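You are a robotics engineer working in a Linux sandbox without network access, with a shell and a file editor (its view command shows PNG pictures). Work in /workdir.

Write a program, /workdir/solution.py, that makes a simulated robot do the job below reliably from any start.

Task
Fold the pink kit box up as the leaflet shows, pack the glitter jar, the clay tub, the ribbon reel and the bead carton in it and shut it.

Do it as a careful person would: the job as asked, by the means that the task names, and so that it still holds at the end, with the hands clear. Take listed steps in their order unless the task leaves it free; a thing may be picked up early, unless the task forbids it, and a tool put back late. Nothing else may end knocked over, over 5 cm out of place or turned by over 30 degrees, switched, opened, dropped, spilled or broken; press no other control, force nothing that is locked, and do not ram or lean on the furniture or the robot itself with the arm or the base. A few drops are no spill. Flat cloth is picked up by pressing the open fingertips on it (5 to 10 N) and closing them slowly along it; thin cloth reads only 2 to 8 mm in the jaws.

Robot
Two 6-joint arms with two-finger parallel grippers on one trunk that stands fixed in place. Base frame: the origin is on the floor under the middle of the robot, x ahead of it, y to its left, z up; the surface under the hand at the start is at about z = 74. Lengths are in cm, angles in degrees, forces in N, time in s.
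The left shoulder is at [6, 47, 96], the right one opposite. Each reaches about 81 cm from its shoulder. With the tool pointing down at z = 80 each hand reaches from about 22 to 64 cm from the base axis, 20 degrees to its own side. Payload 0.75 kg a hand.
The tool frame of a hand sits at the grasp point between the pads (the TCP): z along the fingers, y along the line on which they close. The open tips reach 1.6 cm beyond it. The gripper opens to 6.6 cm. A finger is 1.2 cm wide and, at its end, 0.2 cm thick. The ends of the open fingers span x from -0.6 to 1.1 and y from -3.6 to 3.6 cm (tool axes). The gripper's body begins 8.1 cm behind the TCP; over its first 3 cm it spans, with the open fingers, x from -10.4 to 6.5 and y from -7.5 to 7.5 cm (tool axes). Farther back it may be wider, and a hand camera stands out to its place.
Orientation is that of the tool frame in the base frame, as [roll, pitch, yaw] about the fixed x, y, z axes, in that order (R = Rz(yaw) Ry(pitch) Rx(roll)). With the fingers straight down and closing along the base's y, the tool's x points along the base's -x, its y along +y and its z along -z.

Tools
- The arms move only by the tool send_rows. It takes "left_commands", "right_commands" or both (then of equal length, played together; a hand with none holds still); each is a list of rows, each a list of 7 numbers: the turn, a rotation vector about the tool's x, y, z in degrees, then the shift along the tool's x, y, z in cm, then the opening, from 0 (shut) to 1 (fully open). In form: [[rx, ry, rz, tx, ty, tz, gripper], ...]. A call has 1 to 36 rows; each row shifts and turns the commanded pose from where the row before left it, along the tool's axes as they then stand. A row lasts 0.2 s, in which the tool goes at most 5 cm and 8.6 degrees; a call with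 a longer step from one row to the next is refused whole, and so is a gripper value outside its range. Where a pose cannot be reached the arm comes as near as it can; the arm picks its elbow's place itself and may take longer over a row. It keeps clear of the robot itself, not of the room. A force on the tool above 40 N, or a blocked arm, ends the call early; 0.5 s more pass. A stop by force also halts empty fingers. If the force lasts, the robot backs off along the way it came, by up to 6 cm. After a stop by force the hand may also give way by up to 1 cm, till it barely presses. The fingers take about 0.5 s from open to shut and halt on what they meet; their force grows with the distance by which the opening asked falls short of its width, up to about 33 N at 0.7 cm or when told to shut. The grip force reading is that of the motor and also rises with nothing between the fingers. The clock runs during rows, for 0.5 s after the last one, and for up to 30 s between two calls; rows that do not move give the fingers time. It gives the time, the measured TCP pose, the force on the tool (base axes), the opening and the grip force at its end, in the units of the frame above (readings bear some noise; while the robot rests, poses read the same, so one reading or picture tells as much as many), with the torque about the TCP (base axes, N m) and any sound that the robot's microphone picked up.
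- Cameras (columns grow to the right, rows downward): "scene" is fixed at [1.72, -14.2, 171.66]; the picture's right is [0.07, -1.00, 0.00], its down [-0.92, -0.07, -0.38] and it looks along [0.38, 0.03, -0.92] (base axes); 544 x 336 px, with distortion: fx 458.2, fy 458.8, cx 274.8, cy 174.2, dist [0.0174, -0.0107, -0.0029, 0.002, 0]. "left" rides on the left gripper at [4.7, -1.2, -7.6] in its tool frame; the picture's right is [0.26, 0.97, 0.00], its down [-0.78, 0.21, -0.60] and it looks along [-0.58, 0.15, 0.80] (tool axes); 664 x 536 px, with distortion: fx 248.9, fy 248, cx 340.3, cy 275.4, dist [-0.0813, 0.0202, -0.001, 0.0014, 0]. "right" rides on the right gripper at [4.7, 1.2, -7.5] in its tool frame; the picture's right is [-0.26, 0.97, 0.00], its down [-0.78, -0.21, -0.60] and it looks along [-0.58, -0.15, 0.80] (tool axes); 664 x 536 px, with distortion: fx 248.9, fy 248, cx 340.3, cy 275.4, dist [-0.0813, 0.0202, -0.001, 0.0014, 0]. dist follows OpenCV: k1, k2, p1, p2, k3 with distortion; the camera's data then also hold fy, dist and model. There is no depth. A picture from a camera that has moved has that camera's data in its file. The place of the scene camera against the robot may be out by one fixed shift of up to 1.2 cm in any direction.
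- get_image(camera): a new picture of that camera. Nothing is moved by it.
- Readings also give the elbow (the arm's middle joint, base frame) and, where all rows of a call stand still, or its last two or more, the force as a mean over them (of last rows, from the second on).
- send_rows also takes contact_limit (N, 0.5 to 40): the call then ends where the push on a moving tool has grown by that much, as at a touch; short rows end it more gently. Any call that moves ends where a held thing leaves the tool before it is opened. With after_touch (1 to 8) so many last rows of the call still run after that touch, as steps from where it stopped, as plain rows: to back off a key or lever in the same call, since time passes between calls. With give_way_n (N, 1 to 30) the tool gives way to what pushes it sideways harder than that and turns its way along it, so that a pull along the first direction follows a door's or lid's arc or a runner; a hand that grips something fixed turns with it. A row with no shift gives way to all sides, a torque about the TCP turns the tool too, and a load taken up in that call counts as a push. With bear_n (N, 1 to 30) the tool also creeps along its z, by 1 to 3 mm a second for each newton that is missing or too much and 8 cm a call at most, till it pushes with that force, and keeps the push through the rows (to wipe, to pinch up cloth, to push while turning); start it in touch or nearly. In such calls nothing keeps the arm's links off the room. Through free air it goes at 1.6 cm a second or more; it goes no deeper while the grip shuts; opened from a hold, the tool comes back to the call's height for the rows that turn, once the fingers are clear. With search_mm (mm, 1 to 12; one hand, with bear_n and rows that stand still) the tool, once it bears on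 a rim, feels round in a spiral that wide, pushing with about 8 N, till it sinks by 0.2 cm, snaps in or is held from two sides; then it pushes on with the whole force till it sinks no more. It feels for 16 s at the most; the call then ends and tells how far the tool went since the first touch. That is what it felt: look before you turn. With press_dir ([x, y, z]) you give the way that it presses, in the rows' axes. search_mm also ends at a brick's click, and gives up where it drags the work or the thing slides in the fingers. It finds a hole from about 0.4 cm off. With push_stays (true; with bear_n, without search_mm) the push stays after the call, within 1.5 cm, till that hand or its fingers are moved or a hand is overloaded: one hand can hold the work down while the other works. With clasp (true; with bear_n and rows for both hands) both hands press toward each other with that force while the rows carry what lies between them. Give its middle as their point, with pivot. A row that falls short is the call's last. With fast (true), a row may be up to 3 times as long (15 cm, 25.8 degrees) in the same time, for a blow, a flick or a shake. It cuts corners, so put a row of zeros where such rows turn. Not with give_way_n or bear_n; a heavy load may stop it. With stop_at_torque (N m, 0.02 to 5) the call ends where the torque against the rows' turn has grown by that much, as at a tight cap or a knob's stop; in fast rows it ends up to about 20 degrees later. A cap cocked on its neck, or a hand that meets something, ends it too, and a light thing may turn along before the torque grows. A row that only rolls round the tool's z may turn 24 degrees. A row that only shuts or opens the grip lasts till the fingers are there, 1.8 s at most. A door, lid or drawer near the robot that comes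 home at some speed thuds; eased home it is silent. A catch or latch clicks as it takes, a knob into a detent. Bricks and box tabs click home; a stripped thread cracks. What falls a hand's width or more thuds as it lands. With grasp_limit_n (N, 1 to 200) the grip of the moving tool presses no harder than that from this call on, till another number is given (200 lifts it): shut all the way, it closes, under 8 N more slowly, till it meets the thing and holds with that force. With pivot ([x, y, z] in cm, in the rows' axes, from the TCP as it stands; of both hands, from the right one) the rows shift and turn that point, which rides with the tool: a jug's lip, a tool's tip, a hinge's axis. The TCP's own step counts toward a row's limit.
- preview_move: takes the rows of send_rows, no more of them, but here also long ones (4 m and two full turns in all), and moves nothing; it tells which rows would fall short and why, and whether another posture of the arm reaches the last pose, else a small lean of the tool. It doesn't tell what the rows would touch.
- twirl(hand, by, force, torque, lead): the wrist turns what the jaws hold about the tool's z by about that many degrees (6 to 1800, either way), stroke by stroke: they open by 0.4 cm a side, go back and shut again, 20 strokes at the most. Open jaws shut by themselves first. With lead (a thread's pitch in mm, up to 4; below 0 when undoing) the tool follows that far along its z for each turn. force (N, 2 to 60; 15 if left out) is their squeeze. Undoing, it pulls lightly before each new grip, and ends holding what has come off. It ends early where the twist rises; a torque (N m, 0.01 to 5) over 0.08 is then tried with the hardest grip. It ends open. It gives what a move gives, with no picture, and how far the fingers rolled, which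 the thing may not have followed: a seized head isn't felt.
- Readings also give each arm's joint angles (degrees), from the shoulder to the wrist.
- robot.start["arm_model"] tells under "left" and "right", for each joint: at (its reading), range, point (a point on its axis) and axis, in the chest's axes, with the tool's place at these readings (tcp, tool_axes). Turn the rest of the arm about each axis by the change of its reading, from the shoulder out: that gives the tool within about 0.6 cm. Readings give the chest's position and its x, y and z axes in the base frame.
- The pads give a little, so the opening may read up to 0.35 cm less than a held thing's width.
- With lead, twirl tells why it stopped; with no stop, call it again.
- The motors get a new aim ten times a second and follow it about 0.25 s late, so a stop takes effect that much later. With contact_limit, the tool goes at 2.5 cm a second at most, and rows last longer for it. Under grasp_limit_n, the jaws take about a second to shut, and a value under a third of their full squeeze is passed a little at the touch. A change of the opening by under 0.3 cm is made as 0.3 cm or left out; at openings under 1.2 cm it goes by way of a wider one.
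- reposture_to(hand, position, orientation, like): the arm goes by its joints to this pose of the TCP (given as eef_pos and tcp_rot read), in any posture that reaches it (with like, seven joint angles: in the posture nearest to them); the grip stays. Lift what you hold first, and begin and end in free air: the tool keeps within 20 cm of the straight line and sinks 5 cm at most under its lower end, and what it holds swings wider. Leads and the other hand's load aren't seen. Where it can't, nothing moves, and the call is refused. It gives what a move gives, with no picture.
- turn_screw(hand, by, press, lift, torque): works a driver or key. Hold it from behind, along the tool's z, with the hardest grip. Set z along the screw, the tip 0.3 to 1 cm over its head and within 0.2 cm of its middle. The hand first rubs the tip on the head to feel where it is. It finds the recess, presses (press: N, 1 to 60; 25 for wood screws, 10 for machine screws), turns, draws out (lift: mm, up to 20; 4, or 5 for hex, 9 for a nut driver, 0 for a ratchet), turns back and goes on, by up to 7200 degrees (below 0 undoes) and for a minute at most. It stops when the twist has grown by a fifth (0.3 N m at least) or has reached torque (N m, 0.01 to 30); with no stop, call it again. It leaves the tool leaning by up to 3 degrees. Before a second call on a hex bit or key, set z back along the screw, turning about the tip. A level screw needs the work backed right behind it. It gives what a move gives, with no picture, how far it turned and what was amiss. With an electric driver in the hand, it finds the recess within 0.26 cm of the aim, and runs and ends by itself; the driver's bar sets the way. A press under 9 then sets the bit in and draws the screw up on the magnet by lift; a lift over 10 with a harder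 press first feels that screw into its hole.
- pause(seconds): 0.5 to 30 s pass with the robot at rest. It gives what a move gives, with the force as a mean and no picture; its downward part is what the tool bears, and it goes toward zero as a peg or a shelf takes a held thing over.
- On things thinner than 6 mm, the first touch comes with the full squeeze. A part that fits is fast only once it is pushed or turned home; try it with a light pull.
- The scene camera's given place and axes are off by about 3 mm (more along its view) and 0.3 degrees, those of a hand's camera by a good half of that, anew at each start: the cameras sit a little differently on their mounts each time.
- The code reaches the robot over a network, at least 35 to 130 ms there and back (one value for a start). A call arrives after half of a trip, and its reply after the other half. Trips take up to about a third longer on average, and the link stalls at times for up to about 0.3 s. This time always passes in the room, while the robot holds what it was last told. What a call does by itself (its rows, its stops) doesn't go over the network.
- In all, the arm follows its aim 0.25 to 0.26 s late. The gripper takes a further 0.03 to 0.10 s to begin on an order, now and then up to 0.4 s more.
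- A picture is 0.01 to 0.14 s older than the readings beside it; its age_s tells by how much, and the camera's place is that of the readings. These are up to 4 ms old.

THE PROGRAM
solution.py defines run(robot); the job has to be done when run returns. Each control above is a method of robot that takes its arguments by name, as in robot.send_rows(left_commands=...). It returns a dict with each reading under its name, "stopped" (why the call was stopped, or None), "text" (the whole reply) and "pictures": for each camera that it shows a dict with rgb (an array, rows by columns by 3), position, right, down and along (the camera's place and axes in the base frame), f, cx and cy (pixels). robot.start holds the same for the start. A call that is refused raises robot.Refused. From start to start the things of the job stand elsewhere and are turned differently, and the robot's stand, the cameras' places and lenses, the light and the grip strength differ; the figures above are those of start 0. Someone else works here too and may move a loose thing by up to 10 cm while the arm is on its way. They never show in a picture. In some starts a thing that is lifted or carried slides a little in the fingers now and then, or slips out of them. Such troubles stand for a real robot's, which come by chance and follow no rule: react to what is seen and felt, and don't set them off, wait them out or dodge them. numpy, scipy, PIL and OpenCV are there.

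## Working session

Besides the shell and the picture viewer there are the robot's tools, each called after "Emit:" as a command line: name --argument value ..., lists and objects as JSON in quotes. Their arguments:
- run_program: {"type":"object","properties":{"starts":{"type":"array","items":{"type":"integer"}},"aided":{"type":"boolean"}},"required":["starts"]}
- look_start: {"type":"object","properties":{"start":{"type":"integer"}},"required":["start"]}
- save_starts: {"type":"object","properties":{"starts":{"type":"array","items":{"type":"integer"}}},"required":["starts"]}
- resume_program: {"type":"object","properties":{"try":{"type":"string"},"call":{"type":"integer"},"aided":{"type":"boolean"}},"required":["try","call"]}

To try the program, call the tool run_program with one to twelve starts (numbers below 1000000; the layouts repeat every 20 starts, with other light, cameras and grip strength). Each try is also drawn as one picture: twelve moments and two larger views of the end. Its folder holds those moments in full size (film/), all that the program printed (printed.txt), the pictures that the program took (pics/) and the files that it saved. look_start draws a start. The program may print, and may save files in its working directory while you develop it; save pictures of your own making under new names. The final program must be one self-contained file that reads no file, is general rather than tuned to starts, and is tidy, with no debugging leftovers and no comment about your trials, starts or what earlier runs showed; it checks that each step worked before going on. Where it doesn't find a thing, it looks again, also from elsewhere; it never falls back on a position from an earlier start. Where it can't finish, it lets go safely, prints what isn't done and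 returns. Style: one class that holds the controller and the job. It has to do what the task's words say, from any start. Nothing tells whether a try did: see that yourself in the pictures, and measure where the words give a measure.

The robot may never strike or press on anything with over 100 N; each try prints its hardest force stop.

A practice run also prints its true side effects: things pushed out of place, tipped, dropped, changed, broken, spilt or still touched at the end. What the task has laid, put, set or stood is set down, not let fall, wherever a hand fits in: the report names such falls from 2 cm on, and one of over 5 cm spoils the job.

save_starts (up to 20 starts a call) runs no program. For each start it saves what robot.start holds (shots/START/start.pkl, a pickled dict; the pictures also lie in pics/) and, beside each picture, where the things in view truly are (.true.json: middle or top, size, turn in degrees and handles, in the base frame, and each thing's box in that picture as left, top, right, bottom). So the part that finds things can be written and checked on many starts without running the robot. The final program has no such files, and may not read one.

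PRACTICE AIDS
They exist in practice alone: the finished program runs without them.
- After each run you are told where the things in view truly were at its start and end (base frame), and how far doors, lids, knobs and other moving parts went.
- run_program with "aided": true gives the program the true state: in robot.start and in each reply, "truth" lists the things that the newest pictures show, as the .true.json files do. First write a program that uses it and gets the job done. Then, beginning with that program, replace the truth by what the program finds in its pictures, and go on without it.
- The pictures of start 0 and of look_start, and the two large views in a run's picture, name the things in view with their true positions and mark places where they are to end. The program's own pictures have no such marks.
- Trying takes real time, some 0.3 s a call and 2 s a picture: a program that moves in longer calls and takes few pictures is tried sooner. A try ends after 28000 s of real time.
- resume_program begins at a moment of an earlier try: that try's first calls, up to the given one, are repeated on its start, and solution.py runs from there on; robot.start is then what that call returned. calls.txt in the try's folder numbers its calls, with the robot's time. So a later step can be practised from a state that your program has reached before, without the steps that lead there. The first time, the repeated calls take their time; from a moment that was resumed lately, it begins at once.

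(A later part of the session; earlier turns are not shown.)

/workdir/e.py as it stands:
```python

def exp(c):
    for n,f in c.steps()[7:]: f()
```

```bash
cd /workdir && ./mk e.py && cat new/a_head.py new/b_core.py
```

```text
"""Fold the pink kit box, pack the four goods in it and shut it."""
from contextlib import suppress
from functools import partial
from itertools import groupby, product

import cv2
import numpy as np
from scipy.ndimage import map_coordinates
from scipy.optimize import least_squares

HANDS = ("left", "right")
JOINTS = [0, 1, 3, 4, 5, 6]
TABLE = 74.0
BOARD = TABLE + 0.9
TIP = 1.6             # finger ends beyond the TCP
SPAN = 6.6            # full opening
WRIST = 20.0          # wrist behind the TCP
ARM = 61.0            # the wrist gets no farther from the shoulder
AMPLE = 1.5           # slack beyond which one way is as good as another
STIFFNESS = np.array([0.9, 5.2, 4.4, 0.25, 0.85, 0.2])   # N m per degree
LAG = np.array([[0, 0.25, -0.3, 0, 0, 0], [0.14, 0.66, 0.42, 0.14, 0.2, 0.2], [0, 1.4, 0.3, 1.4, 1.2, 0]]).T   # see causes
STAND = (18.0, 83.4)  # front and top of the plate that the arms stand on
UP = np.array([0.0, 0.0, 1.0])

# The gripper as blocks (middle, half size) in tool axes, about the middle between the finger ends.
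BODY = np.array([[(0, 0, -10.4), (3.3, 7.5, 0.7)], [(5.5, 0, -9.4), (1.0, 3.3, 1.1)],
                 [(-7.5, 0, -13.2), (4.0, 3.0, 1.8)], [(0, 0, -16.5), (3.5, 3.8, 5.5)]])
FINGER = np.array([[(0, 0.45, -1), (1.0, 0.35, 1)], [(0, 0.95, -3), (1.8, 0.7, 1)],
                   [(0, 1.5, -5), (2.5, 1.1, 1)], [(0, 1.6, -7.9), (2.7, 1.1, 1.9)]])
GRID = np.array(list(product((-1, 0, 1), (-1, -0.5, 0, 0.5, 1), (-1, 1))))

# The blank, flat, about the middle of its base: x across it, y toward the front wall, z = 0 inside the card.
HALF = 0.15           # half the card's thickness
CREASES = {           # panel: parent, a point of its crease, the way it points when flat, its length
    "side+": ("base", (8.65, 0), (1, 0), 4.51), "side-": ("base", (-8.65, 0), (-1, 0), 4.51),
    "front ear+": ("side+", (10.96, 7.35), (0, 1), 5.96), "front ear-": ("side-", (-10.96, 7.35), (0, 1), 5.96),
    "back ear+": ("side+", (10.96, -7.35), (0, -1), 5.18), "back ear-": ("side-", (-10.96, -7.35), (0, -1), 5.18),
    "front": ("base", (0, 7.65), (0, 1), 4.51), "top": ("front", (0, 12.16), (0, 1), 0.69),
    "inner": ("top", (0, 12.85), (0, 1), 4.4), "back": ("base", (0, -7.65), (0, -1), 4.49),
    "lid": ("back", (0, -12.14), (0, -1), 14.26), "flap": ("lid", (0, -26.4), (0, -1), 3.72),
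    "wing+": ("lid", (8.2, -20.5), (1, 0), 3.7), "wing-": ("lid", (-8.2, -20.5), (-1, 0), 3.7)}
OUTLINES = {          # clockwise, for x > 0
    "base": [(8.65, 7.65), (8.65, -7.65)],
    "side": [(8.65, 7.35), (13.16, 7.35), (13.16, -7.35), (8.65, -7.35)],
    "front ear": [(8.95, 7.35), (8.95, 13.31), (11.97, 13.31), (12.97, 11.29), (12.97, 7.35)],
    "back ear": [(12.97, -7.35), (12.97, -10.52), (11.96, -12.53), (8.95, -12.53), (8.95, -7.35)],
    "front": [(8.8, 12.16), (8.8, 7.65)],
    "top": [(8.38, 12.85), (8.38, 12.16)],
    "inner": [(3.15, 17.25), (3.15, 17.56), (6.45, 17.56), (6.45, 17.25), (8.1, 17.25), (8.38, 12.85)],
    "back": [(8.65, -7.65), (8.65, -12.14)],
    "lid": [(8.2, -12.14), (8.2, -26.4)],
    "wing": [(8.2, -12.72), (9.57, -13.29), (10.66, -14.54), (11.9, -16.78), (11.9, -24.34), (8.2, -25.8)],
    "flap": [(7.72, -26.4), (6.58, -30.12)]}
PANELS = ["base", *CREASES]
LOCKED = {"side+": 89.5, "side-": 89.5, "front ear+": 90.0, "front ear-": 90.0, "front": 89.5, "top": 88.0, "inner": 92.5}
CELL, CORNER = 0.05, np.array([-14.0, -31.0])   # raster of the flat blank
HOLDS = list(product((0, -4), (0, 10, 20, 30), (1, -1)))   # ways to hold the front wall: place along it, lean, flip

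GOODS = {             # length, width, height, hue in degrees, least saturation, grip in N
    "ribbon reel": (4.7, 4.7, 2.1, 277, 0.25, 8), "glitter jar": (3.4, 3.4, 3.3, 42, 0.53, 8),
    "bead carton": (5.0, 3.6, 2.2, 217, 0.22, 6), "clay tub": (4.4, 4.4, 3.1, 120, 0.25, 8)}
SLOTS = {"ribbon reel": (-3.4, -3.6), "glitter jar": (3.0, -2.8), "bead carton": (-3.4, 2.0), "clay tub": (3.4, 2.2)}


def vec(*values):
    return np.array(values, float)


def unit(v):
    v = np.asarray(v, float)
    return v / np.linalg.norm(v, axis=-1, keepdims=True)


def cs(angle):
    """Cosine and sine of an angle in degrees."""
    return vec(np.cos(np.radians(angle)), np.sin(np.radians(angle)))


def turn(v):
    """Rotation matrix of a rotation vector in degrees."""
    return cv2.Rodrigues(np.radians(np.asarray(v, float)))[0]


def turn_of(matrix):
    """Rotation vector, in degrees, of a rotation matrix."""
    skew = vec(matrix[2, 1] - matrix[1, 2], matrix[0, 2] - matrix[2, 0], matrix[1, 0] - matrix[0, 1]) / 2
    sine, cosine = np.linalg.norm(skew), (np.trace(matrix) - 1) / 2
    if sine < 1e-4:
        return np.degrees(skew if cosine > 0 else cv2.Rodrigues(matrix)[0].ravel())
    return np.degrees(np.arctan2(sine, cosine)) * skew / sine


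def from_rpy(angles):
    return turn([0, 0, angles[2]]) @ turn([0, angles[1], 0]) @ turn([angles[0], 0, 0])


def rpy_of(rot):
    return np.degrees([np.arctan2(rot[2, 1], rot[2, 2]), np.arctan2(-rot[2, 0], np.hypot(*rot[:2, 0])), np.arctan2(rot[1, 0], rot[0, 0])])


def nearest_rotation(matrix):
    u, _, v = np.linalg.svd(matrix)
    return u @ v


def tool_axes(along, closing):
    z = unit(along)
    y = unit(np.asarray(closing, float) - z * np.dot(closing, z))
    return np.c_[np.cross(y, z), y, z]


DOWN = tool_axes([0, 0, -1], [0, 1, 0])
GAZE = unit([-0.17, 0, 1])   # the middle of what a hand's camera sees past its fingers


def blocks(opening):
    finger = FINGER + [[(0, opening / 2, 0), (0, 0, 0)]]
    return np.r_[BODY, finger, finger * [[(1, -1, 1), (1, 1, 1)]]]


def hull(pos, rot, opening):
    """Points on the surface of a gripper."""
    parts = blocks(opening)
    return (parts[:, :1] + parts[:, 1:] * GRID + (0, 0, TIP)).reshape(-1, 3) @ rot.T + pos


def gap(points, pos, rot, opening):
    """Distance, up to 5 cm, from a gripper to the nearest of some points."""
    parts = blocks(opening)
    local = (points - pos) @ rot - (0, 0, TIP)
    local = local[(abs(local - (-2.5, 0, -11)) < (14, 12.5, 16)).all(1)]
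    out = abs(local[:, None] - parts[:, 0]) - parts[:, 1]
    return (np.linalg.norm(np.maximum(out, 0), axis=2) + np.minimum(out.max(2), 0)).min(initial=5.0)


def outline(panel):
    """The corners of a panel of the flat blank, clockwise."""
    right = np.array(OUTLINES[panel.rstrip("+-")], float)
    left = right[::-1] * (-1, 1)
    return {"+": right, "-": left}.get(panel[-1], np.r_[right, left])


def blank_raster():
    """Which panel, counted from 1, covers each cell of the flat blank."""
    raster = np.zeros((1000, 560), np.uint8)
    for number, panel in enumerate(PANELS, 1):
        cv2.fillPoly(raster, [np.round((outline(panel) - CORNER) / CELL).astype(np.int32)], number)
    return raster


RASTER = blank_raster()


def panel_at(points):
    cell = np.clip((points[..., :2] - CORNER) / CELL + 0.5, 0, (559, 999)).astype(int)
    return RASTER[cell[..., 1], cell[..., 0]]


def rim(panel):
    """Points along a panel's edges, the edges' directions, and which of them are cut rather than creased."""
    corners, points, ways = np.c_[outline(panel), np.zeros(len(outline(panel)))], [], []
    for a, b in zip(corners, np.roll(corners, -1, 0)):
        length = np.linalg.norm(b - a)
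        for s in np.linspace(0.3, length - 0.3, int(length / 0.3)) if length > 1.2 else []:
            points.append(a + (b - a) * s / length)
            ways.append((b - a) / length)
    points, ways = np.array(points), np.array(ways)
    return points, ways, panel_at(points + 0.1 * np.cross(UP, ways)) == 0


RIMS = {panel: rim(panel) for panel in PANELS}
MESH = np.array(list(product(np.arange(-12.6, 13, 1.2), np.arange(-29.6, 17.5, 1.2), [0])))
FACES = {panel: MESH[panel_at(MESH) == number] for number, panel in enumerate(PANELS, 1)}


def project(view, points):
    """Pixels (column, row) of some points; far outside the picture for points that it cannot show."""
    local = (points - view["pos"]) @ view["rot"]
    depth = np.maximum(local[..., 2], 1e-3)
    x, y = local[..., 0] / depth, local[..., 1] / depth
    r2 = x * x + y * y
    k1, k2, p1, p2, k3 = view["dist"]
    radial = 1 + r2 * (k1 + r2 * (k2 + r2 * k3))
    pixels = np.stack([x * radial + 2 * p1 * x * y + p2 * (r2 + 2 * x * x),
                       y * radial + 2 * p2 * x * y + p1 * (r2 + 2 * y * y)], -1) * view["focal"] + view["middle"]
    return np.where((r2 < 4)[..., None], pixels, -99.0)


def rays(view, pixels):
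    """Directions, in the base frame, of some pixels."""
    lens = vec([view["focal"][0], 0, view["middle"][0]], [0, view["focal"][1], view["middle"][1]], [0, 0, 1])
    flat = cv2.undistortPoints(np.asarray(pixels, float).reshape(-1, 1, 2), lens, view["dist"]).reshape(-1, 2)
    return np.c_[flat, np.ones(len(flat))] @ view["rot"].T


def on_level(view, pixels, height):
    """Where the rays of some pixels meet a level plane."""
    ways = rays(view, pixels)
    return view["pos"] + ways * ((height - view["pos"][2]) / np.minimum(ways[:, 2:], -1e-3))


def sample(image, pixels, outside=np.nan):
    return map_coordinates(image, [pixels[..., 1], pixels[..., 0]], order=1, cval=outside)


def tinge(light):
    """How much redder than green a pixel of that brightness has to be to count as card."""
    return 5 + 0.15 * np.minimum(light, 130)


class Unfinished(Exception):
    """A step of the job could not be done."""


class Slipped(Unfinished):
    """What the fingers held has left them."""


class Job:
    """The controller of both arms, what it knows of the box and the goods, and the steps of the job."""

    def __init__(self, robot):
        self.robot = robot
        self.model, self.motor, self.offset, self.mount, self.seat, self.white = {}, {}, {}, {}, {}, {}
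        self.command, self.aim, self.grip, self.push, self.lean, self.lag, self.doubt = {}, {}, {}, {}, {}, {}, {}
        chest = np.array(robot.start["chest position"], float)
        for hand in HANDS:
            m = robot.start["arm_model"][hand]
            axes = unit(np.array(m["axis"])[JOINTS])
            self.model[hand] = dict(
                at=np.array(m["at"])[JOINTS], range=np.array(m["range"])[JOINTS],
                point=np.array(m["point"])[JOINTS] + chest, axis=axes, skew=np.cross(np.eye(3), axes[:, None]),
                tcp=np.array(m["tcp"]) + chest, axes=nearest_rotation(np.array(m["tool_axes"]).T))
        self.clicks = 0
        self.take(robot.start)
        for hand in HANDS:
            self.offset[hand], self.mount[hand], self.lean[hand] = np.zeros((3, 6))
            self.lag[hand], self.doubt[hand] = LAG.copy(), np.tile(np.diag([0.4, 0.15, 0.6]) ** 2, (6, 1, 1))
            self.halt(hand)
        self.origin, self.axes, self.angle = np.zeros(3), np.eye(3), dict.fromkeys(CREASES, 0.0)
        self.carries = np.array([[self.hangs_on(panel, crease) for panel in PANELS] for crease in CREASES])
        self.leaflet = self.board = self.nearest = None
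        self.goods, self.obstacles, self.slack, self.mishaps = {}, np.zeros((1, 3)), 0.0, []

    # ---------------------------------------------------------------- readings and kinematics

    def take(self, reading):
        """Keep a reply, with the motor angles refined by its finer reading of the pose."""
        self.reading = reading
        self.clicks += sum(line.count("click") for line in reading.get("text", "").splitlines() if "heard" in line)
        for hand in HANDS:
            coarse = np.array(reading[hand + "_joint angles"], float)[JOINTS]
            self.motor[hand] = self.inverse(hand, *self.read_pose(hand), coarse)[0]

    def read_pose(self, hand):
        return np.array(self.reading[hand + "_eef_pos"], float), from_rpy(self.reading[hand + "_tcp_rot"])

    def pose(self, hand):
        """Where the TCP truly is."""
        return self.forward(hand, self.motor[hand] + self.offset[hand])

    def width(self, hand):
        return self.reading[hand + "_width"]

    def forward(self, hand, q, jacobian=False):
        m = self.model[hand]
        angles = np.radians(q - m["at"])[:, None, None]
        rots = np.eye(3) + np.sin(angles) * m["skew"] + (1 - np.cos(angles)) * (m["skew"] @ m["skew"])
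        for j in range(1, 6):
            rots[j] = rots[j - 1] @ rots[j]
        links = (rots @ (np.vstack([m["point"][1:], m["tcp"]]) - m["point"])[..., None])[..., 0]
        levers = np.cumsum(links[::-1], 0)[::-1]
        pose = m["point"][0] + levers[0], rots[5] @ m["axes"]
        if not jacobian:
            return pose
        slides = rots @ m["skew"] @ rots.transpose(0, 2, 1) @ levers[..., None]
        return *pose, np.hstack([np.radians(slides), rots @ m["axis"][..., None]])[..., 0].T

    def inverse(self, hand, pos, rot, q):
        """Joint angles near q for a TCP pose, and how far they miss it."""
        for _ in range(20):
            p, r, jac = self.forward(hand, q, True)
            miss = np.concatenate([pos - p, turn_of(rot @ r.T)])
            if abs(miss).max() < 2e-3:
                break
            step = np.linalg.solve(jac.T @ jac + 1e-5 * np.eye(6), jac.T @ miss)
            q = q + step * min(1.0, 15 / abs(step).max())
        return q, abs(miss).max()

    def posture(self, hand, pos, rot):
        """The arm's usual joint angles for a TCP pose; None where it cannot be reached."""
        m = self.model[hand]
        wanted, known = pos - WRIST * rot[:, 2] - m["point"][1], m["tcp"] - WRIST * m["axes"][:, 2] - m["point"][1]
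        if np.linalg.norm(wanted) > ARM:
            return None
        q = vec(m["at"][0] + np.degrees(np.arctan2(wanted[1], wanted[0]) - np.arctan2(known[1], known[0])), 25, 75, 0, 70, 0)
        q[5] = turn_of(self.forward(hand, q)[1].T @ rot)[2]
        q, miss = self.inverse(hand, pos, rot, q)
        q = (q + 180) % 360 - 180
        return q if miss < 0.05 and self.margin(hand, q) > 1 else None

    def margin(self, hand, q):
        """How far the nearest joint is from its end."""
        limits, motor = self.model[hand]["range"], q - self.offset[hand]
        return min((motor - limits[:, 0]).min(), (limits[:, 1] - motor).min())

    # ---------------------------------------------------------------- choosing a way

    def ease(self, hand, stops, q):
        """The least margin of the joints along a path; below zero where it cannot be followed."""
        least = 30.0
        for pos, rot, *_ in stops:
            q, miss = self.inverse(hand, pos, rot, q)
            if miss > 0.05:
                return -1.0
            least = min(least, self.margin(hand, q) - 1, max(0.5, abs(q[4]) / 2 - 4))
        return least

    def room(self, stops, others=(), things=None, floor=-np.inf):
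        """The least distance of a gripper from the stand, the leaflet, the table, the goods and the other gripper."""
        least = 5.0
        for pos, rot, opening, *_ in stops[::-1]:
            points = hull(pos, rot, opening)
            least = min(least, np.maximum(points[:, 0] - STAND[0], points[:, 2] - STAND[1]).min() - 1.2,
                        points[:len(BODY) * len(GRID), 2].min() - TABLE + 0.5,
                        ((points - self.leaflet[0]) @ self.leaflet[1]).min(),
                        gap(self.obstacles if things is None else things, pos, rot, opening) - 0.3)
            for other in others:
                if least < floor:
                    return least
                least = min(least, gap(points, *other[:3]) - 0.3, gap(hull(*other[:3]), pos, rot, opening) - 0.3)
        return least

    def choose(self, hand, make, options, others=(), things=None):
        """Of some ways to do a move, listed by preference, the one with the most slack and the least turning."""
        best = (-np.inf, -9.0, None)
        for rank, option in enumerate(options):
            if best[0] > 3 * AMPLE - rank / len(options):
                break
            stops = make(option)
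            q = self.posture(hand, *stops[0][:2])
            ease = -1 if q is None else self.ease(hand, stops, q)
            if ease > 0:
                slack = min(self.room(stops, others, things, best[1] - 0.1), ease / 3, AMPLE)
                merit = 3 * slack - abs(q - self.motor[hand]).max() / 400 - rank / len(options)
                best = max(best, (merit, slack, option), key=lambda entry: entry[0])
        self.slack = min(self.slack, best[1])
        if best[1] < -0.5:
            raise Unfinished(f"the {hand} hand finds no way to its work")
        return best[2]

    def best_path(self, hand, make, options, others=(), things=None):
        return make(self.choose(hand, make, list(options), others, things))

    # ---------------------------------------------------------------- motion

    def halt(self, hand):
        """Go on from where a hand is rather than from where it was sent."""
        self.command[hand], self.aim[hand] = self.forward(hand, self.motor[hand] + self.trail(hand, self.motor[hand], 0)), self.pose(hand)
        self.grip[hand], self.push[hand] = min(SPAN, self.width(hand)), np.zeros(3)

    def interpolate(self, hand, stops, step, swing):
        """Poses, row by row, through stops given as (position, axes, opening, push)."""
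        (p0, r0), g0, f0 = self.aim[hand], self.grip[hand], self.push[hand]
        track = []
        for stop in stops:
            p1, r1, g1, f1 = (list(stop) + [None] * 3)[:4]
            p1 = p0 if p1 is None else np.asarray(p1, float)
            r1 = r0 if r1 is None else r1
            g1 = g0 if g1 is None else g1
            f1 = np.zeros(3) if f1 is None else np.asarray(f1, float)
            spin = turn_of(r0.T @ r1)
            count = int(max(1, np.ceil(np.linalg.norm(p1 - p0) / step - 1e-6), np.ceil(np.linalg.norm(spin) / swing - 1e-6)))
            for s in np.arange(1, count + 1) / count:
                track.append((p0 + s * (p1 - p0), r0 @ turn(s * spin), g0 + s * (g1 - g0), f0 + s * (f1 - f0)))
            p0, r0, g0, f0 = p1, r1, g1, f1
        return track

    def causes(self, hand, q, lean):
        """What each joint's lag behind its command goes with: a constant, the way it last turned, and the lever of the arm's weight."""
        return np.c_[np.ones(6), np.ones(6) * lean, self.forward(hand, q, True)[2][2]]

    def trail(self, hand, q, lean):
        """How far each joint comes to rest short of its command."""
        return (self.causes(hand, q, lean) * self.lag[hand]).sum(1)

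    def rows_for(self, hand, track):
        """Rows that make the true tool follow a track and push as asked, despite joint offsets and friction."""
        last = self.motor[hand] + self.offset[hand]
        lean, (p0, r0) = self.lean[hand], self.command[hand]
        rows, states = [], []
        for pos, rot, opening, push in track:
            q, miss = self.inverse(hand, pos, rot, last)
            if miss > 0.05 or self.margin(hand, q) < 0:
                raise Unfinished(f"the {hand} hand cannot reach {np.round(pos, 1)}")
            lean, last = np.clip(lean + (q - last) / 0.12, -1, 1), q
            motor = q - self.offset[hand] + self.trail(hand, q, lean)
            if push.any():
                jac = self.forward(hand, q, True)[2]
                lever = np.degrees(jac[:3]) + np.cross(jac[3:].T, TIP * rot[:, 2]).T
                motor = motor + lever.T @ push / 100 / STIFFNESS
            p1, r1 = self.forward(hand, motor)
            spin = turn_of(r0.T @ r1)
            count = int(max(1, np.ceil(np.linalg.norm(p1 - p0) / 4.9), np.ceil(np.linalg.norm(spin) / 8.5)))
            for k in range(count):
                shift = (r0 @ turn(spin * k / count)).T @ (p1 - p0) / count
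                rows.append([float(x) for x in (*spin / count, *shift, np.clip(opening / SPAN, 0, 1))])
                states.append(((p0 + (p1 - p0) * (k + 1) / count, r0 @ turn(spin * (k + 1) / count)),
                               (pos, rot), opening, push, lean, motor))
            p0, r0 = p1, r1
        return rows, states

    def play(self, paths, step=1.5, swing=7.0, free=False, **options):
        """Run the paths of one hand or both; moves through free air also teach the joints' lag."""
        plans = {hand: self.rows_for(hand, self.interpolate(hand, stops, step, swing)) for hand, stops in paths.items()}
        length = max(len(rows) for rows, _ in plans.values())
        before = dict(self.motor)
        for rows, states in plans.values():
            while len(rows) < length:
                rows.append([0.0] * 6 + rows[-1][6:])
                states.append(states[-1])
        for first in range(0, length, 36):
            commands = {hand + "_commands": rows[first:first + 36] for hand, (rows, _) in plans.items()}
            self.take(self.robot.send_rows(**commands, **options))
            for hand, (_, states) in plans.items():
                state = states[min(first + 36, length) - 1]
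                self.command[hand], self.aim[hand], self.grip[hand], self.push[hand], self.lean[hand], _ = state
            if self.reading["stopped"] or "out of reach" in self.reading["text"] or "fell short" in self.reading["text"]:
                why = self.reading["stopped"] or "out of reach"
                for hand in HANDS:
                    if hand in plans or hand in why:
                        self.halt(hand)
                for hand in HANDS:
                    self.anchor(hand)
                raise (Slipped if "left the tool" in why else Unfinished)(f"a move ended early: {why}")
        for hand, (_, states) in plans.items():
            if free and abs(self.motor[hand][4]) > 15:
                self.learn(hand, states[-1][5], abs(self.motor[hand] - before[hand]) > 0.1)

    def learn(self, hand, sent, moved):
        """Learn the joints' lag, by recursive least squares, from where a free move ended."""
        causes = self.causes(hand, self.motor[hand], self.lean[hand])
        miss = sent - self.motor[hand] - (causes * self.lag[hand]).sum(1)
        spread = np.einsum("jab,jb->ja", self.doubt[hand], causes)
        gain = spread * (moved * (abs(miss).max() < 1.5) / ((causes * spread).sum(1) + 0.3 ** 2))[:, None]
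        self.lag[hand] += gain * miss[:, None]
        self.doubt[hand] -= gain[:, :, None] * spread[:, None]

    def anchor(self, hand):
        """Rows are relative, and the robot's commanded pose can stray from their sum, most of all at a stop: give it outright."""
        pos, rot = self.command[hand]
        with suppress(self.robot.Refused):
            self.take(self.robot.reposture_to(hand=hand, position=pos.tolist(), orientation=rpy_of(rot).tolist(),
                                              like=self.reading[hand + "_joint angles"]))

    def work_through(self, hand, stops, **options):
        """Follow a path on which the fingers pinch and lose the card as it folds."""
        for stop in stops:
            with suppress(Slipped):
                self.move(hand, *stop, **options)

    def move(self, hand, pos=None, rot=None, opening=None, push=None, **options):
        self.play({hand: [(pos, rot, opening, push)]}, **options)

    def shift(self, hand, by, opening=None):
        self.move(hand, self.aim[hand][0] + by, opening=opening, step=3)

    def wait(self, seconds):
        self.take(self.robot.pause(seconds=seconds))

    def clamp(self, hand, force, least, most):
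        """Shut a hand on something of a known thickness."""
        self.move(hand, opening=0, grasp_limit_n=force)
        for _ in range(3):
            before = self.width(hand)
            self.move(hand)
            if before - self.width(hand) < 0.05:
                break
        if not least < self.width(hand) < most:
            raise Unfinished(f"the {hand} hand missed its hold")

    def travel(self, hand, pos, rot, opening):
        """Go up, across and down to a pose, clear of the box and all else."""
        q0, q1 = self.motor[hand] + self.offset[hand], self.posture(hand, pos, rot)
        if q1 is None:
            raise Unfinished(f"the {hand} hand cannot reach {np.round(pos, 1)}")
        partner = HANDS[hand == "left"]
        others, (p0, r0) = [(*self.aim[partner], self.grip[partner])], self.aim[hand]
        things = np.vstack([self.obstacles, self.card(), self.card(edges=True)])
        best = (-np.inf, None)
        for height, by_joints in product(np.arange(TABLE + 9, TABLE + 40, 5), (False, True)):
            start, end = (vec(*p[:2], max(p[2], height)) for p in (p0, pos))
            (qa, miss_a), (qb, miss_b) = self.inverse(hand, start, r0, q0), self.inverse(hand, end, rot, q1)
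            count = int(max(np.linalg.norm(end - start) / 4.0, abs(qb - qa).max() / 7.5)) + 1
            across = []
            for s in np.arange(count + 1) / count:
                p, r = self.forward(hand, qa + s * (qb - qa))
                across.append((p if by_joints else start + s * (end - start), r, self.grip[hand] + s * (opening - self.grip[hand])))
            if max(miss_a, miss_b) < 0.05 and self.ease(hand, across, qa) > 0:
                best = max(best, (self.room(across, others, things), across), key=lambda entry: entry[0])
                if best[0] > 2:
                    break
        if best[0] < -0.5:
            raise Unfinished(f"the {hand} hand has no free way to {np.round(pos, 1)}")
        self.anchor(hand)
        self.play({hand: best[1] + [(pos, rot, opening)]}, step=4.2, swing=8.2, free=True)

    def approach(self, hand, stops):
        """Travel to the first of some stops, and go on gently through the others."""
        self.travel(hand, *stops[0][:3])
        for stop in stops[1:]:
            pushing = len(stop) > 3
            self.move(hand, *stop, step=0.3 if pushing else 1.4, free=not pushing)

    def let_go(self, hand):
        """Ease off, open a little, and back out of whatever a hand is in."""
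        pos, rot = self.pose(hand)
        opening = min(SPAN, self.width(hand) + 1.5)
        for stop in ((pos, rot, opening), (pos - 5 * rot[:, 2] + UP, rot, opening), (pos - 5 * rot[:, 2] + 4 * UP, rot, opening)):
            try:
                self.move(hand, *stop)
            except Unfinished:
                continue
```

```bash
cd /workdir && cat new/e_run.py new/z_dev.py
```

```text
    # ---------------------------------------------------------------- the whole job

    def steps(self):
        """The steps in the leaflet's order: what each is called, and how it is done."""
        return [("find the box and the goods", self.calibrate),
                *((f"raise the {panel}", partial(self.raise_side, panel)) for panel in ("side+", "side-")),
                *((f"fold the {panel}", partial(self.fold_ear, panel)) for panel in ("back ear-", "back ear+", "front ear+", "front ear-")),
                ("roll and lock the front wall", self.raise_front), ("raise the back wall and the lid", self.raise_back),
                *((f"fold the {panel}", partial(self.fold_wing, panel)) for panel in ("wing+", "wing-")),
                ("fold the flap", self.fold_flap), ("pack the goods", self.pack), ("shut the lid", self.shut_lid)]

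    def work(self):
        steps = self.steps()
        try:
            while steps:
                steps[0][1]()
                del steps[0]
            print("The box is folded, packed and shut.")
        except (Unfinished, self.robot.Refused) as reason:
            print(f"Stopped: {reason}. Not done: " + "; ".join(name for name, _ in steps))
            for hand in HANDS:
                with suppress(self.robot.Refused):
                    self.let_go(hand)
        for hand in HANDS:
            with suppress(Unfinished, self.robot.Refused):
                self.park(hand)


def run(robot):
    Job(robot).work()


import pickle, os, copy, glob, time, traceback
np.set_printoptions(precision=2,suppress=True,linewidth=200)
LOG=open('log.txt','w',buffering=1)
def say(*a): print(*a,file=LOG)
NAMES={'left side':'side+','right side':'side-','left front ear':'front ear+','right front ear':'front ear-','left back ear':'back ear+','right back ear':'back ear-','front wall':'front','wall top':'top','inner wall':'inner','back wall':'back','lid':'lid','left lid wing':'wing+','right lid wing':'wing-','lid flap':'flap'}
SHORT={'side+':'S+','side-':'S-','front ear+':'F+','front ear-':'F-','back ear+':'B+','back ear-':'B-','front':'FW','top':'WT','inner':'IW','back':'BW','lid':'LID','wing+':'W+','wing-':'W-','flap':'FL'}
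STIFF=[]; LAGS=[]; TRIES={}
class Proxy:
    def __init__(s,robot): s.r=robot; s.start=robot.start; s.Refused=robot.Refused; s.n=0; s.T={}; s.fresh=set(); s.job=None; s.shown={}; s.see(robot.start)
    def see(s,r):
        if 'truth' not in r: return
        s.fresh=set()
        for t in r['truth']:
            n=t['name'].replace('pink kit box ',''); n=NAMES.get(n,n); s.T[n]=t; s.fresh.add(n)
    def box(s):
        b=s.T.get('pink kit box'); return vec(*b['centre'][:2],(b['yaw']+360)%360-180) if b else np.zeros(3)
    def changes(s):
        now={SHORT[n]:round(t['now']) for n,t in s.T.items() if 'now' in t}; now['box']=tuple(np.round(s.box(),1).tolist()); now['tilt']=s.T.get('pink kit box',{}).get('tilt',0)
        for n in GOODS:
            if n in s.T: now[n.split()[1]]=tuple(s.T[n]['centre'])+(s.T[n]['tilt'],)
        out=[f'{k}={v}'.replace(' ','') for k,v in now.items() if v!=s.shown.get(k,0 if k in SHORT.values() or k=='tilt' else None)]; s.shown=now; return ' '.join(out)
    def send_rows(s,**k):
        r=s.r.send_rows(**k); s.n+=1; s.see(r); s.last=[h for h in HANDS if h+'_commands' in k]; return r
    def reposture_to(s,**k):
        r=s.r.reposture_to(**k); s.n+=1; s.see(r); return r
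    def pause(s,**k):
        r=s.r.pause(**k); s.n+=1; s.see(r); say(f'#{s.n} pause',s.changes()); return r
    def get_image(s,**k):
        r=s.r.get_image(**k); s.n+=1; s.see(r); return r
class Dev(Job):
    def __init__(s,robot):
        s.states={}; s.looks=[]; super().__init__(robot)
    fine=()
    def play(s,paths,**k):
        f=sys._getframe(1)
        while f.f_code.co_name in('move','shift','play','work_through','learn'): f=f.f_back
        m=max(len(p) for p in paths.values())
        if f.f_code.co_name in s.fine and m>1:
            for i in range(m): s.play({h:p[i:i+1] for h,p in paths.items() if i<len(p)},**k)
            return
        n=s.robot.n
        try: super().play(paths,**k)
        except Unfinished as e: say('!!',e); raise
        finally:
          L=s.reading; f=sys._getframe(1)
          while f.f_code.co_name in('move','shift','play','work_through','learn'): f=f.f_back
          extra=[l for l in L['text'].split('\n') if 'heard' in l]
          for h in [h for h in HANDS if h in paths or s.push[h].any() and f.f_code.co_name in s.fine] if s.robot.n>n else []:
            p,R=s.pose(h); a=s.aim[h]
            if not L['stopped']: J=s.forward(h,s.motor[h],True)[2]; STIFF.append((h,s.inverse(h,*s.command[h],s.motor[h])[0]-s.motor[h],np.degrees(J[:3]).T@L[h+'_contact_force']/100+J[3:].T@L[h+'_ft_torque'],s.push[h],s.motor[h],s.robot.n))
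            say(f'#{s.robot.n} {f.f_code.co_name}',h[0],np.round(p,1),'e',p-a[0],np.round(turn_of(R@a[1].T),1),'F',np.round(L[h+'_contact_force']).astype(int),'w',L[h+'_width'],L[h+'_finger_force'],*extra,'|',s.robot.changes())
    def anchor(s,h):
        b={x:s.read_pose(x) for x in HANDS}; n=s.robot.n; t=s.reading['clock']; super().anchor(h)
        d={x:np.r_[s.read_pose(x)[0]-b[x][0],turn_of(s.read_pose(x)[1]@b[x][1].T)] for x in HANDS}
        if s.robot.n==n: say(f'#{n} ANCHOR refused',h)
        elif max(abs(d[x][:3]).max() for x in HANDS)>.25 or s.reading['stopped']: say(f'#{s.robot.n} ANCHOR',h[0],*[f'{x[0]}{d[x]}' for x in HANDS if abs(d[x][:3]).max()>.1],'%.1fs'%(s.reading['clock']-t),s.reading['stopped'])
    def learn(s,h,sent,moved):
        lag=s.lag[h]; LAGS.append((h,s.robot.n,s.motor[h].copy(),sent-s.motor[h],s.lean[h].copy(),moved,(s.causes(h,s.motor[h],s.lean[h])*lag).sum(1))); super().learn(h,sent,moved)
    def snap(s,c):
        r=s.robot.get_image(camera=c); p=r['pictures'][c]; s.pics.append((s.robot.n,c,{k:v for k,v in p.items() if k!='rgb'},{k:v for k,v in s.reading.items() if k not in('pictures','truth')})); return s.view_of(c,p)
    pics=[]
    def state(s): return copy.deepcopy({k:v for k,v in s.__dict__.items() if k not in('robot','reading','states','looks','fine')})
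    def fit(s,*a,**k):
        r=super().fit(*a,**k); s.match=max(s.match,(len(r[1]),r[0]),key=lambda e:e[0]*e[1]) if k.get('reaches')==(7,5,3,3) else s.match; return r
    match=(0,0)
    def look(s,loose,guesses):
        st=s.state(); s.pics=[]; s.match=(0,0); t=time.process_time(); ok=super().look(loose,guesses); P=s.robot; s.looks.append((P.n,st,(loose,guesses),s.pics,copy.deepcopy(P.T),set(P.fresh))); s.pics=[]
        tr=lambda n:(f"/{P.T[n]['now']:.0f}"+'?'*(n not in P.fresh)) if n in P.T else ''
        say(f'#{P.n} LOOK','' if ok is not None else 'BAD','%d %.2f'%s.match,np.round(s.where(),1),'err',np.round(s.where()-P.box(),1),*[f'{SHORT[n]}={a:.0f}{tr(n)}' for n,a in s.angle.items() if n in(loose or {}) or n in P.T and abs(a-P.T[n]['now'])>4],*([f'n={ok}'] if ok is not None and ok<12 else []),'t=%.0f'%s.reading['clock'],'cpu %.0f'%(time.process_time()-t))
        return ok
    def survey(s,*a,**k):
        super().survey(*a,**k); s.keep()
    def keep(s): s.states[s.robot.n]=s.state(),{k:v for k,v in s.robot.__dict__.items() if k in('n','T','shown')},mark(s.reading)
    def place_for(s,plan,usual):
        t=time.process_time(); p=super().place_for(plan,usual)
        t=time.process_time()-t
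        if p is not None or t>5 or s.slack<.5:
            here=s.where(); s.put(here if p is None else p); s.why=[]
            try: plan()
            except Unfinished: pass
            say('PLACE',plan.__qualname__.split('.')[1],p,'clear %.1f'%s.clearance(),*s.why,'%.0fs'%t); s.put(here); s.why=None
        return p
    why=None
    def choose(s,h,make,options,others=(),things=None):
        if s.why is None: return super().choose(h,make,options,others,things)
        try: o=super().choose(h,make,options,others,things)
        except Unfinished: s.why.append(h[0]+':none'); raise
        st=make(o); H=[hull(*x[:3]) for x in st]; P=np.vstack(H)
        T=dict(ease=s.ease(h,st,s.posture(h,*st[0][:2]))/3,stand=np.maximum(P[:,0]-STAND[0],P[:,2]-STAND[1]).min()-1.2,leaf=((P-s.leaflet[0])@s.leaflet[1]).min(),goods=min(gap(s.obstacles if things is None else things,*x[:3]) for x in st)-.3,all=s.room(st,others,things)+.01)
        k=min(T,key=T.get); s.why.append(f'{h[0]}:{o} {k} {T[k]:.1f}'.replace(', ',',')); return o
    def repeat(s,task,done,act,loose,tries,guesses=()):
        return super().repeat(task,done,act,loose,min(tries,TRIES.get(task,99)),guesses)
    def let_go(s,h):
        if h=='left': say('TROUBLE',repr(sys.exc_info()[1]))
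        super().let_go(h)
    def adjust(s,v):
        m=super().adjust(v); say('CAL',len(v),np.round(m,1)); return m
    def calibrate(s):
        super().calibrate(); P=s.robot
        say('CAL',s.offset,'leaflet',s.leaflet[0],'board',s.board.mean(0),P.T.get('kit goods board',{}).get('centre'),*[np.round(f[:2]-P.T[n]['centre'][:2],1) for n,(f,y) in s.goods.items() if n in P.T])
import sys
def relag(c,f):
    c.mishaps=getattr(c,'mishaps',[])
    if hasattr(c,'doubt'): return
    c.doubt={}; f=f.replace('states','lags'); keep=dict(c.motor),dict(c.lean)
    for h in HANDS: c.lag[h],c.doubt[h]=LAG.copy(),np.tile(np.diag([0.4,0.15,0.6])**2,(6,1,1))
    for h,n,q,m,lean,moved,_ in pickle.load(open(f,'rb')) if os.path.exists(f) else []: c.motor[h],c.lean[h]=q,lean; Job.learn(c,h,q+m,moved)
    c.motor,c.lean=keep
def mark(r): return np.r_[r['clock']/10,r['left_eef_pos'],r['right_eef_pos']]
def exp(c):
    for n,f in c.steps()[1:]: f()
    for h in HANDS: c.park(h)
def run(robot):
    P=Proxy(robot)
    FROM=robot.start['clock']>1
    if FROM:
        m=mark(robot.start); A=[(np.abs(x[2]-m).sum(),f,n,x) for f in sorted(glob.glob('/workdir/runs/*/states.pkl'))[-40:] for n,x in pickle.load(open(f,'rb')).items() if len(x)>2]
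        d,f,n,(st,ps,_)=min(A,key=lambda a:a[0]); say('FROM',f.split('/')[-2],n,round(d,2))
        c=Dev.__new__(Dev); c.__dict__.update(st); P.__dict__.update(ps); c.clicks=0; c.robot=P; c.states={}; c.looks=[]; c.reading=robot.start
        relag(c,f)
        if 'left_width' in robot.start: c.take(robot.start)
    else: c=Dev(P)
    try:
        if not FROM: c.calibrate()
        exp(c); say('DONE')
    except Unfinished as e: say('UNFINISHED',e)
    except Exception: say('CRASH',traceback.format_exc())
    finally: pickle.dump(c.states,open('states.pkl','wb')); pickle.dump(c.looks,open('looks.pkl','wb')); pickle.dump(STIFF,open('stiff.pkl','wb')); pickle.dump(LAGS,open('lags.pkl','wb'))
```

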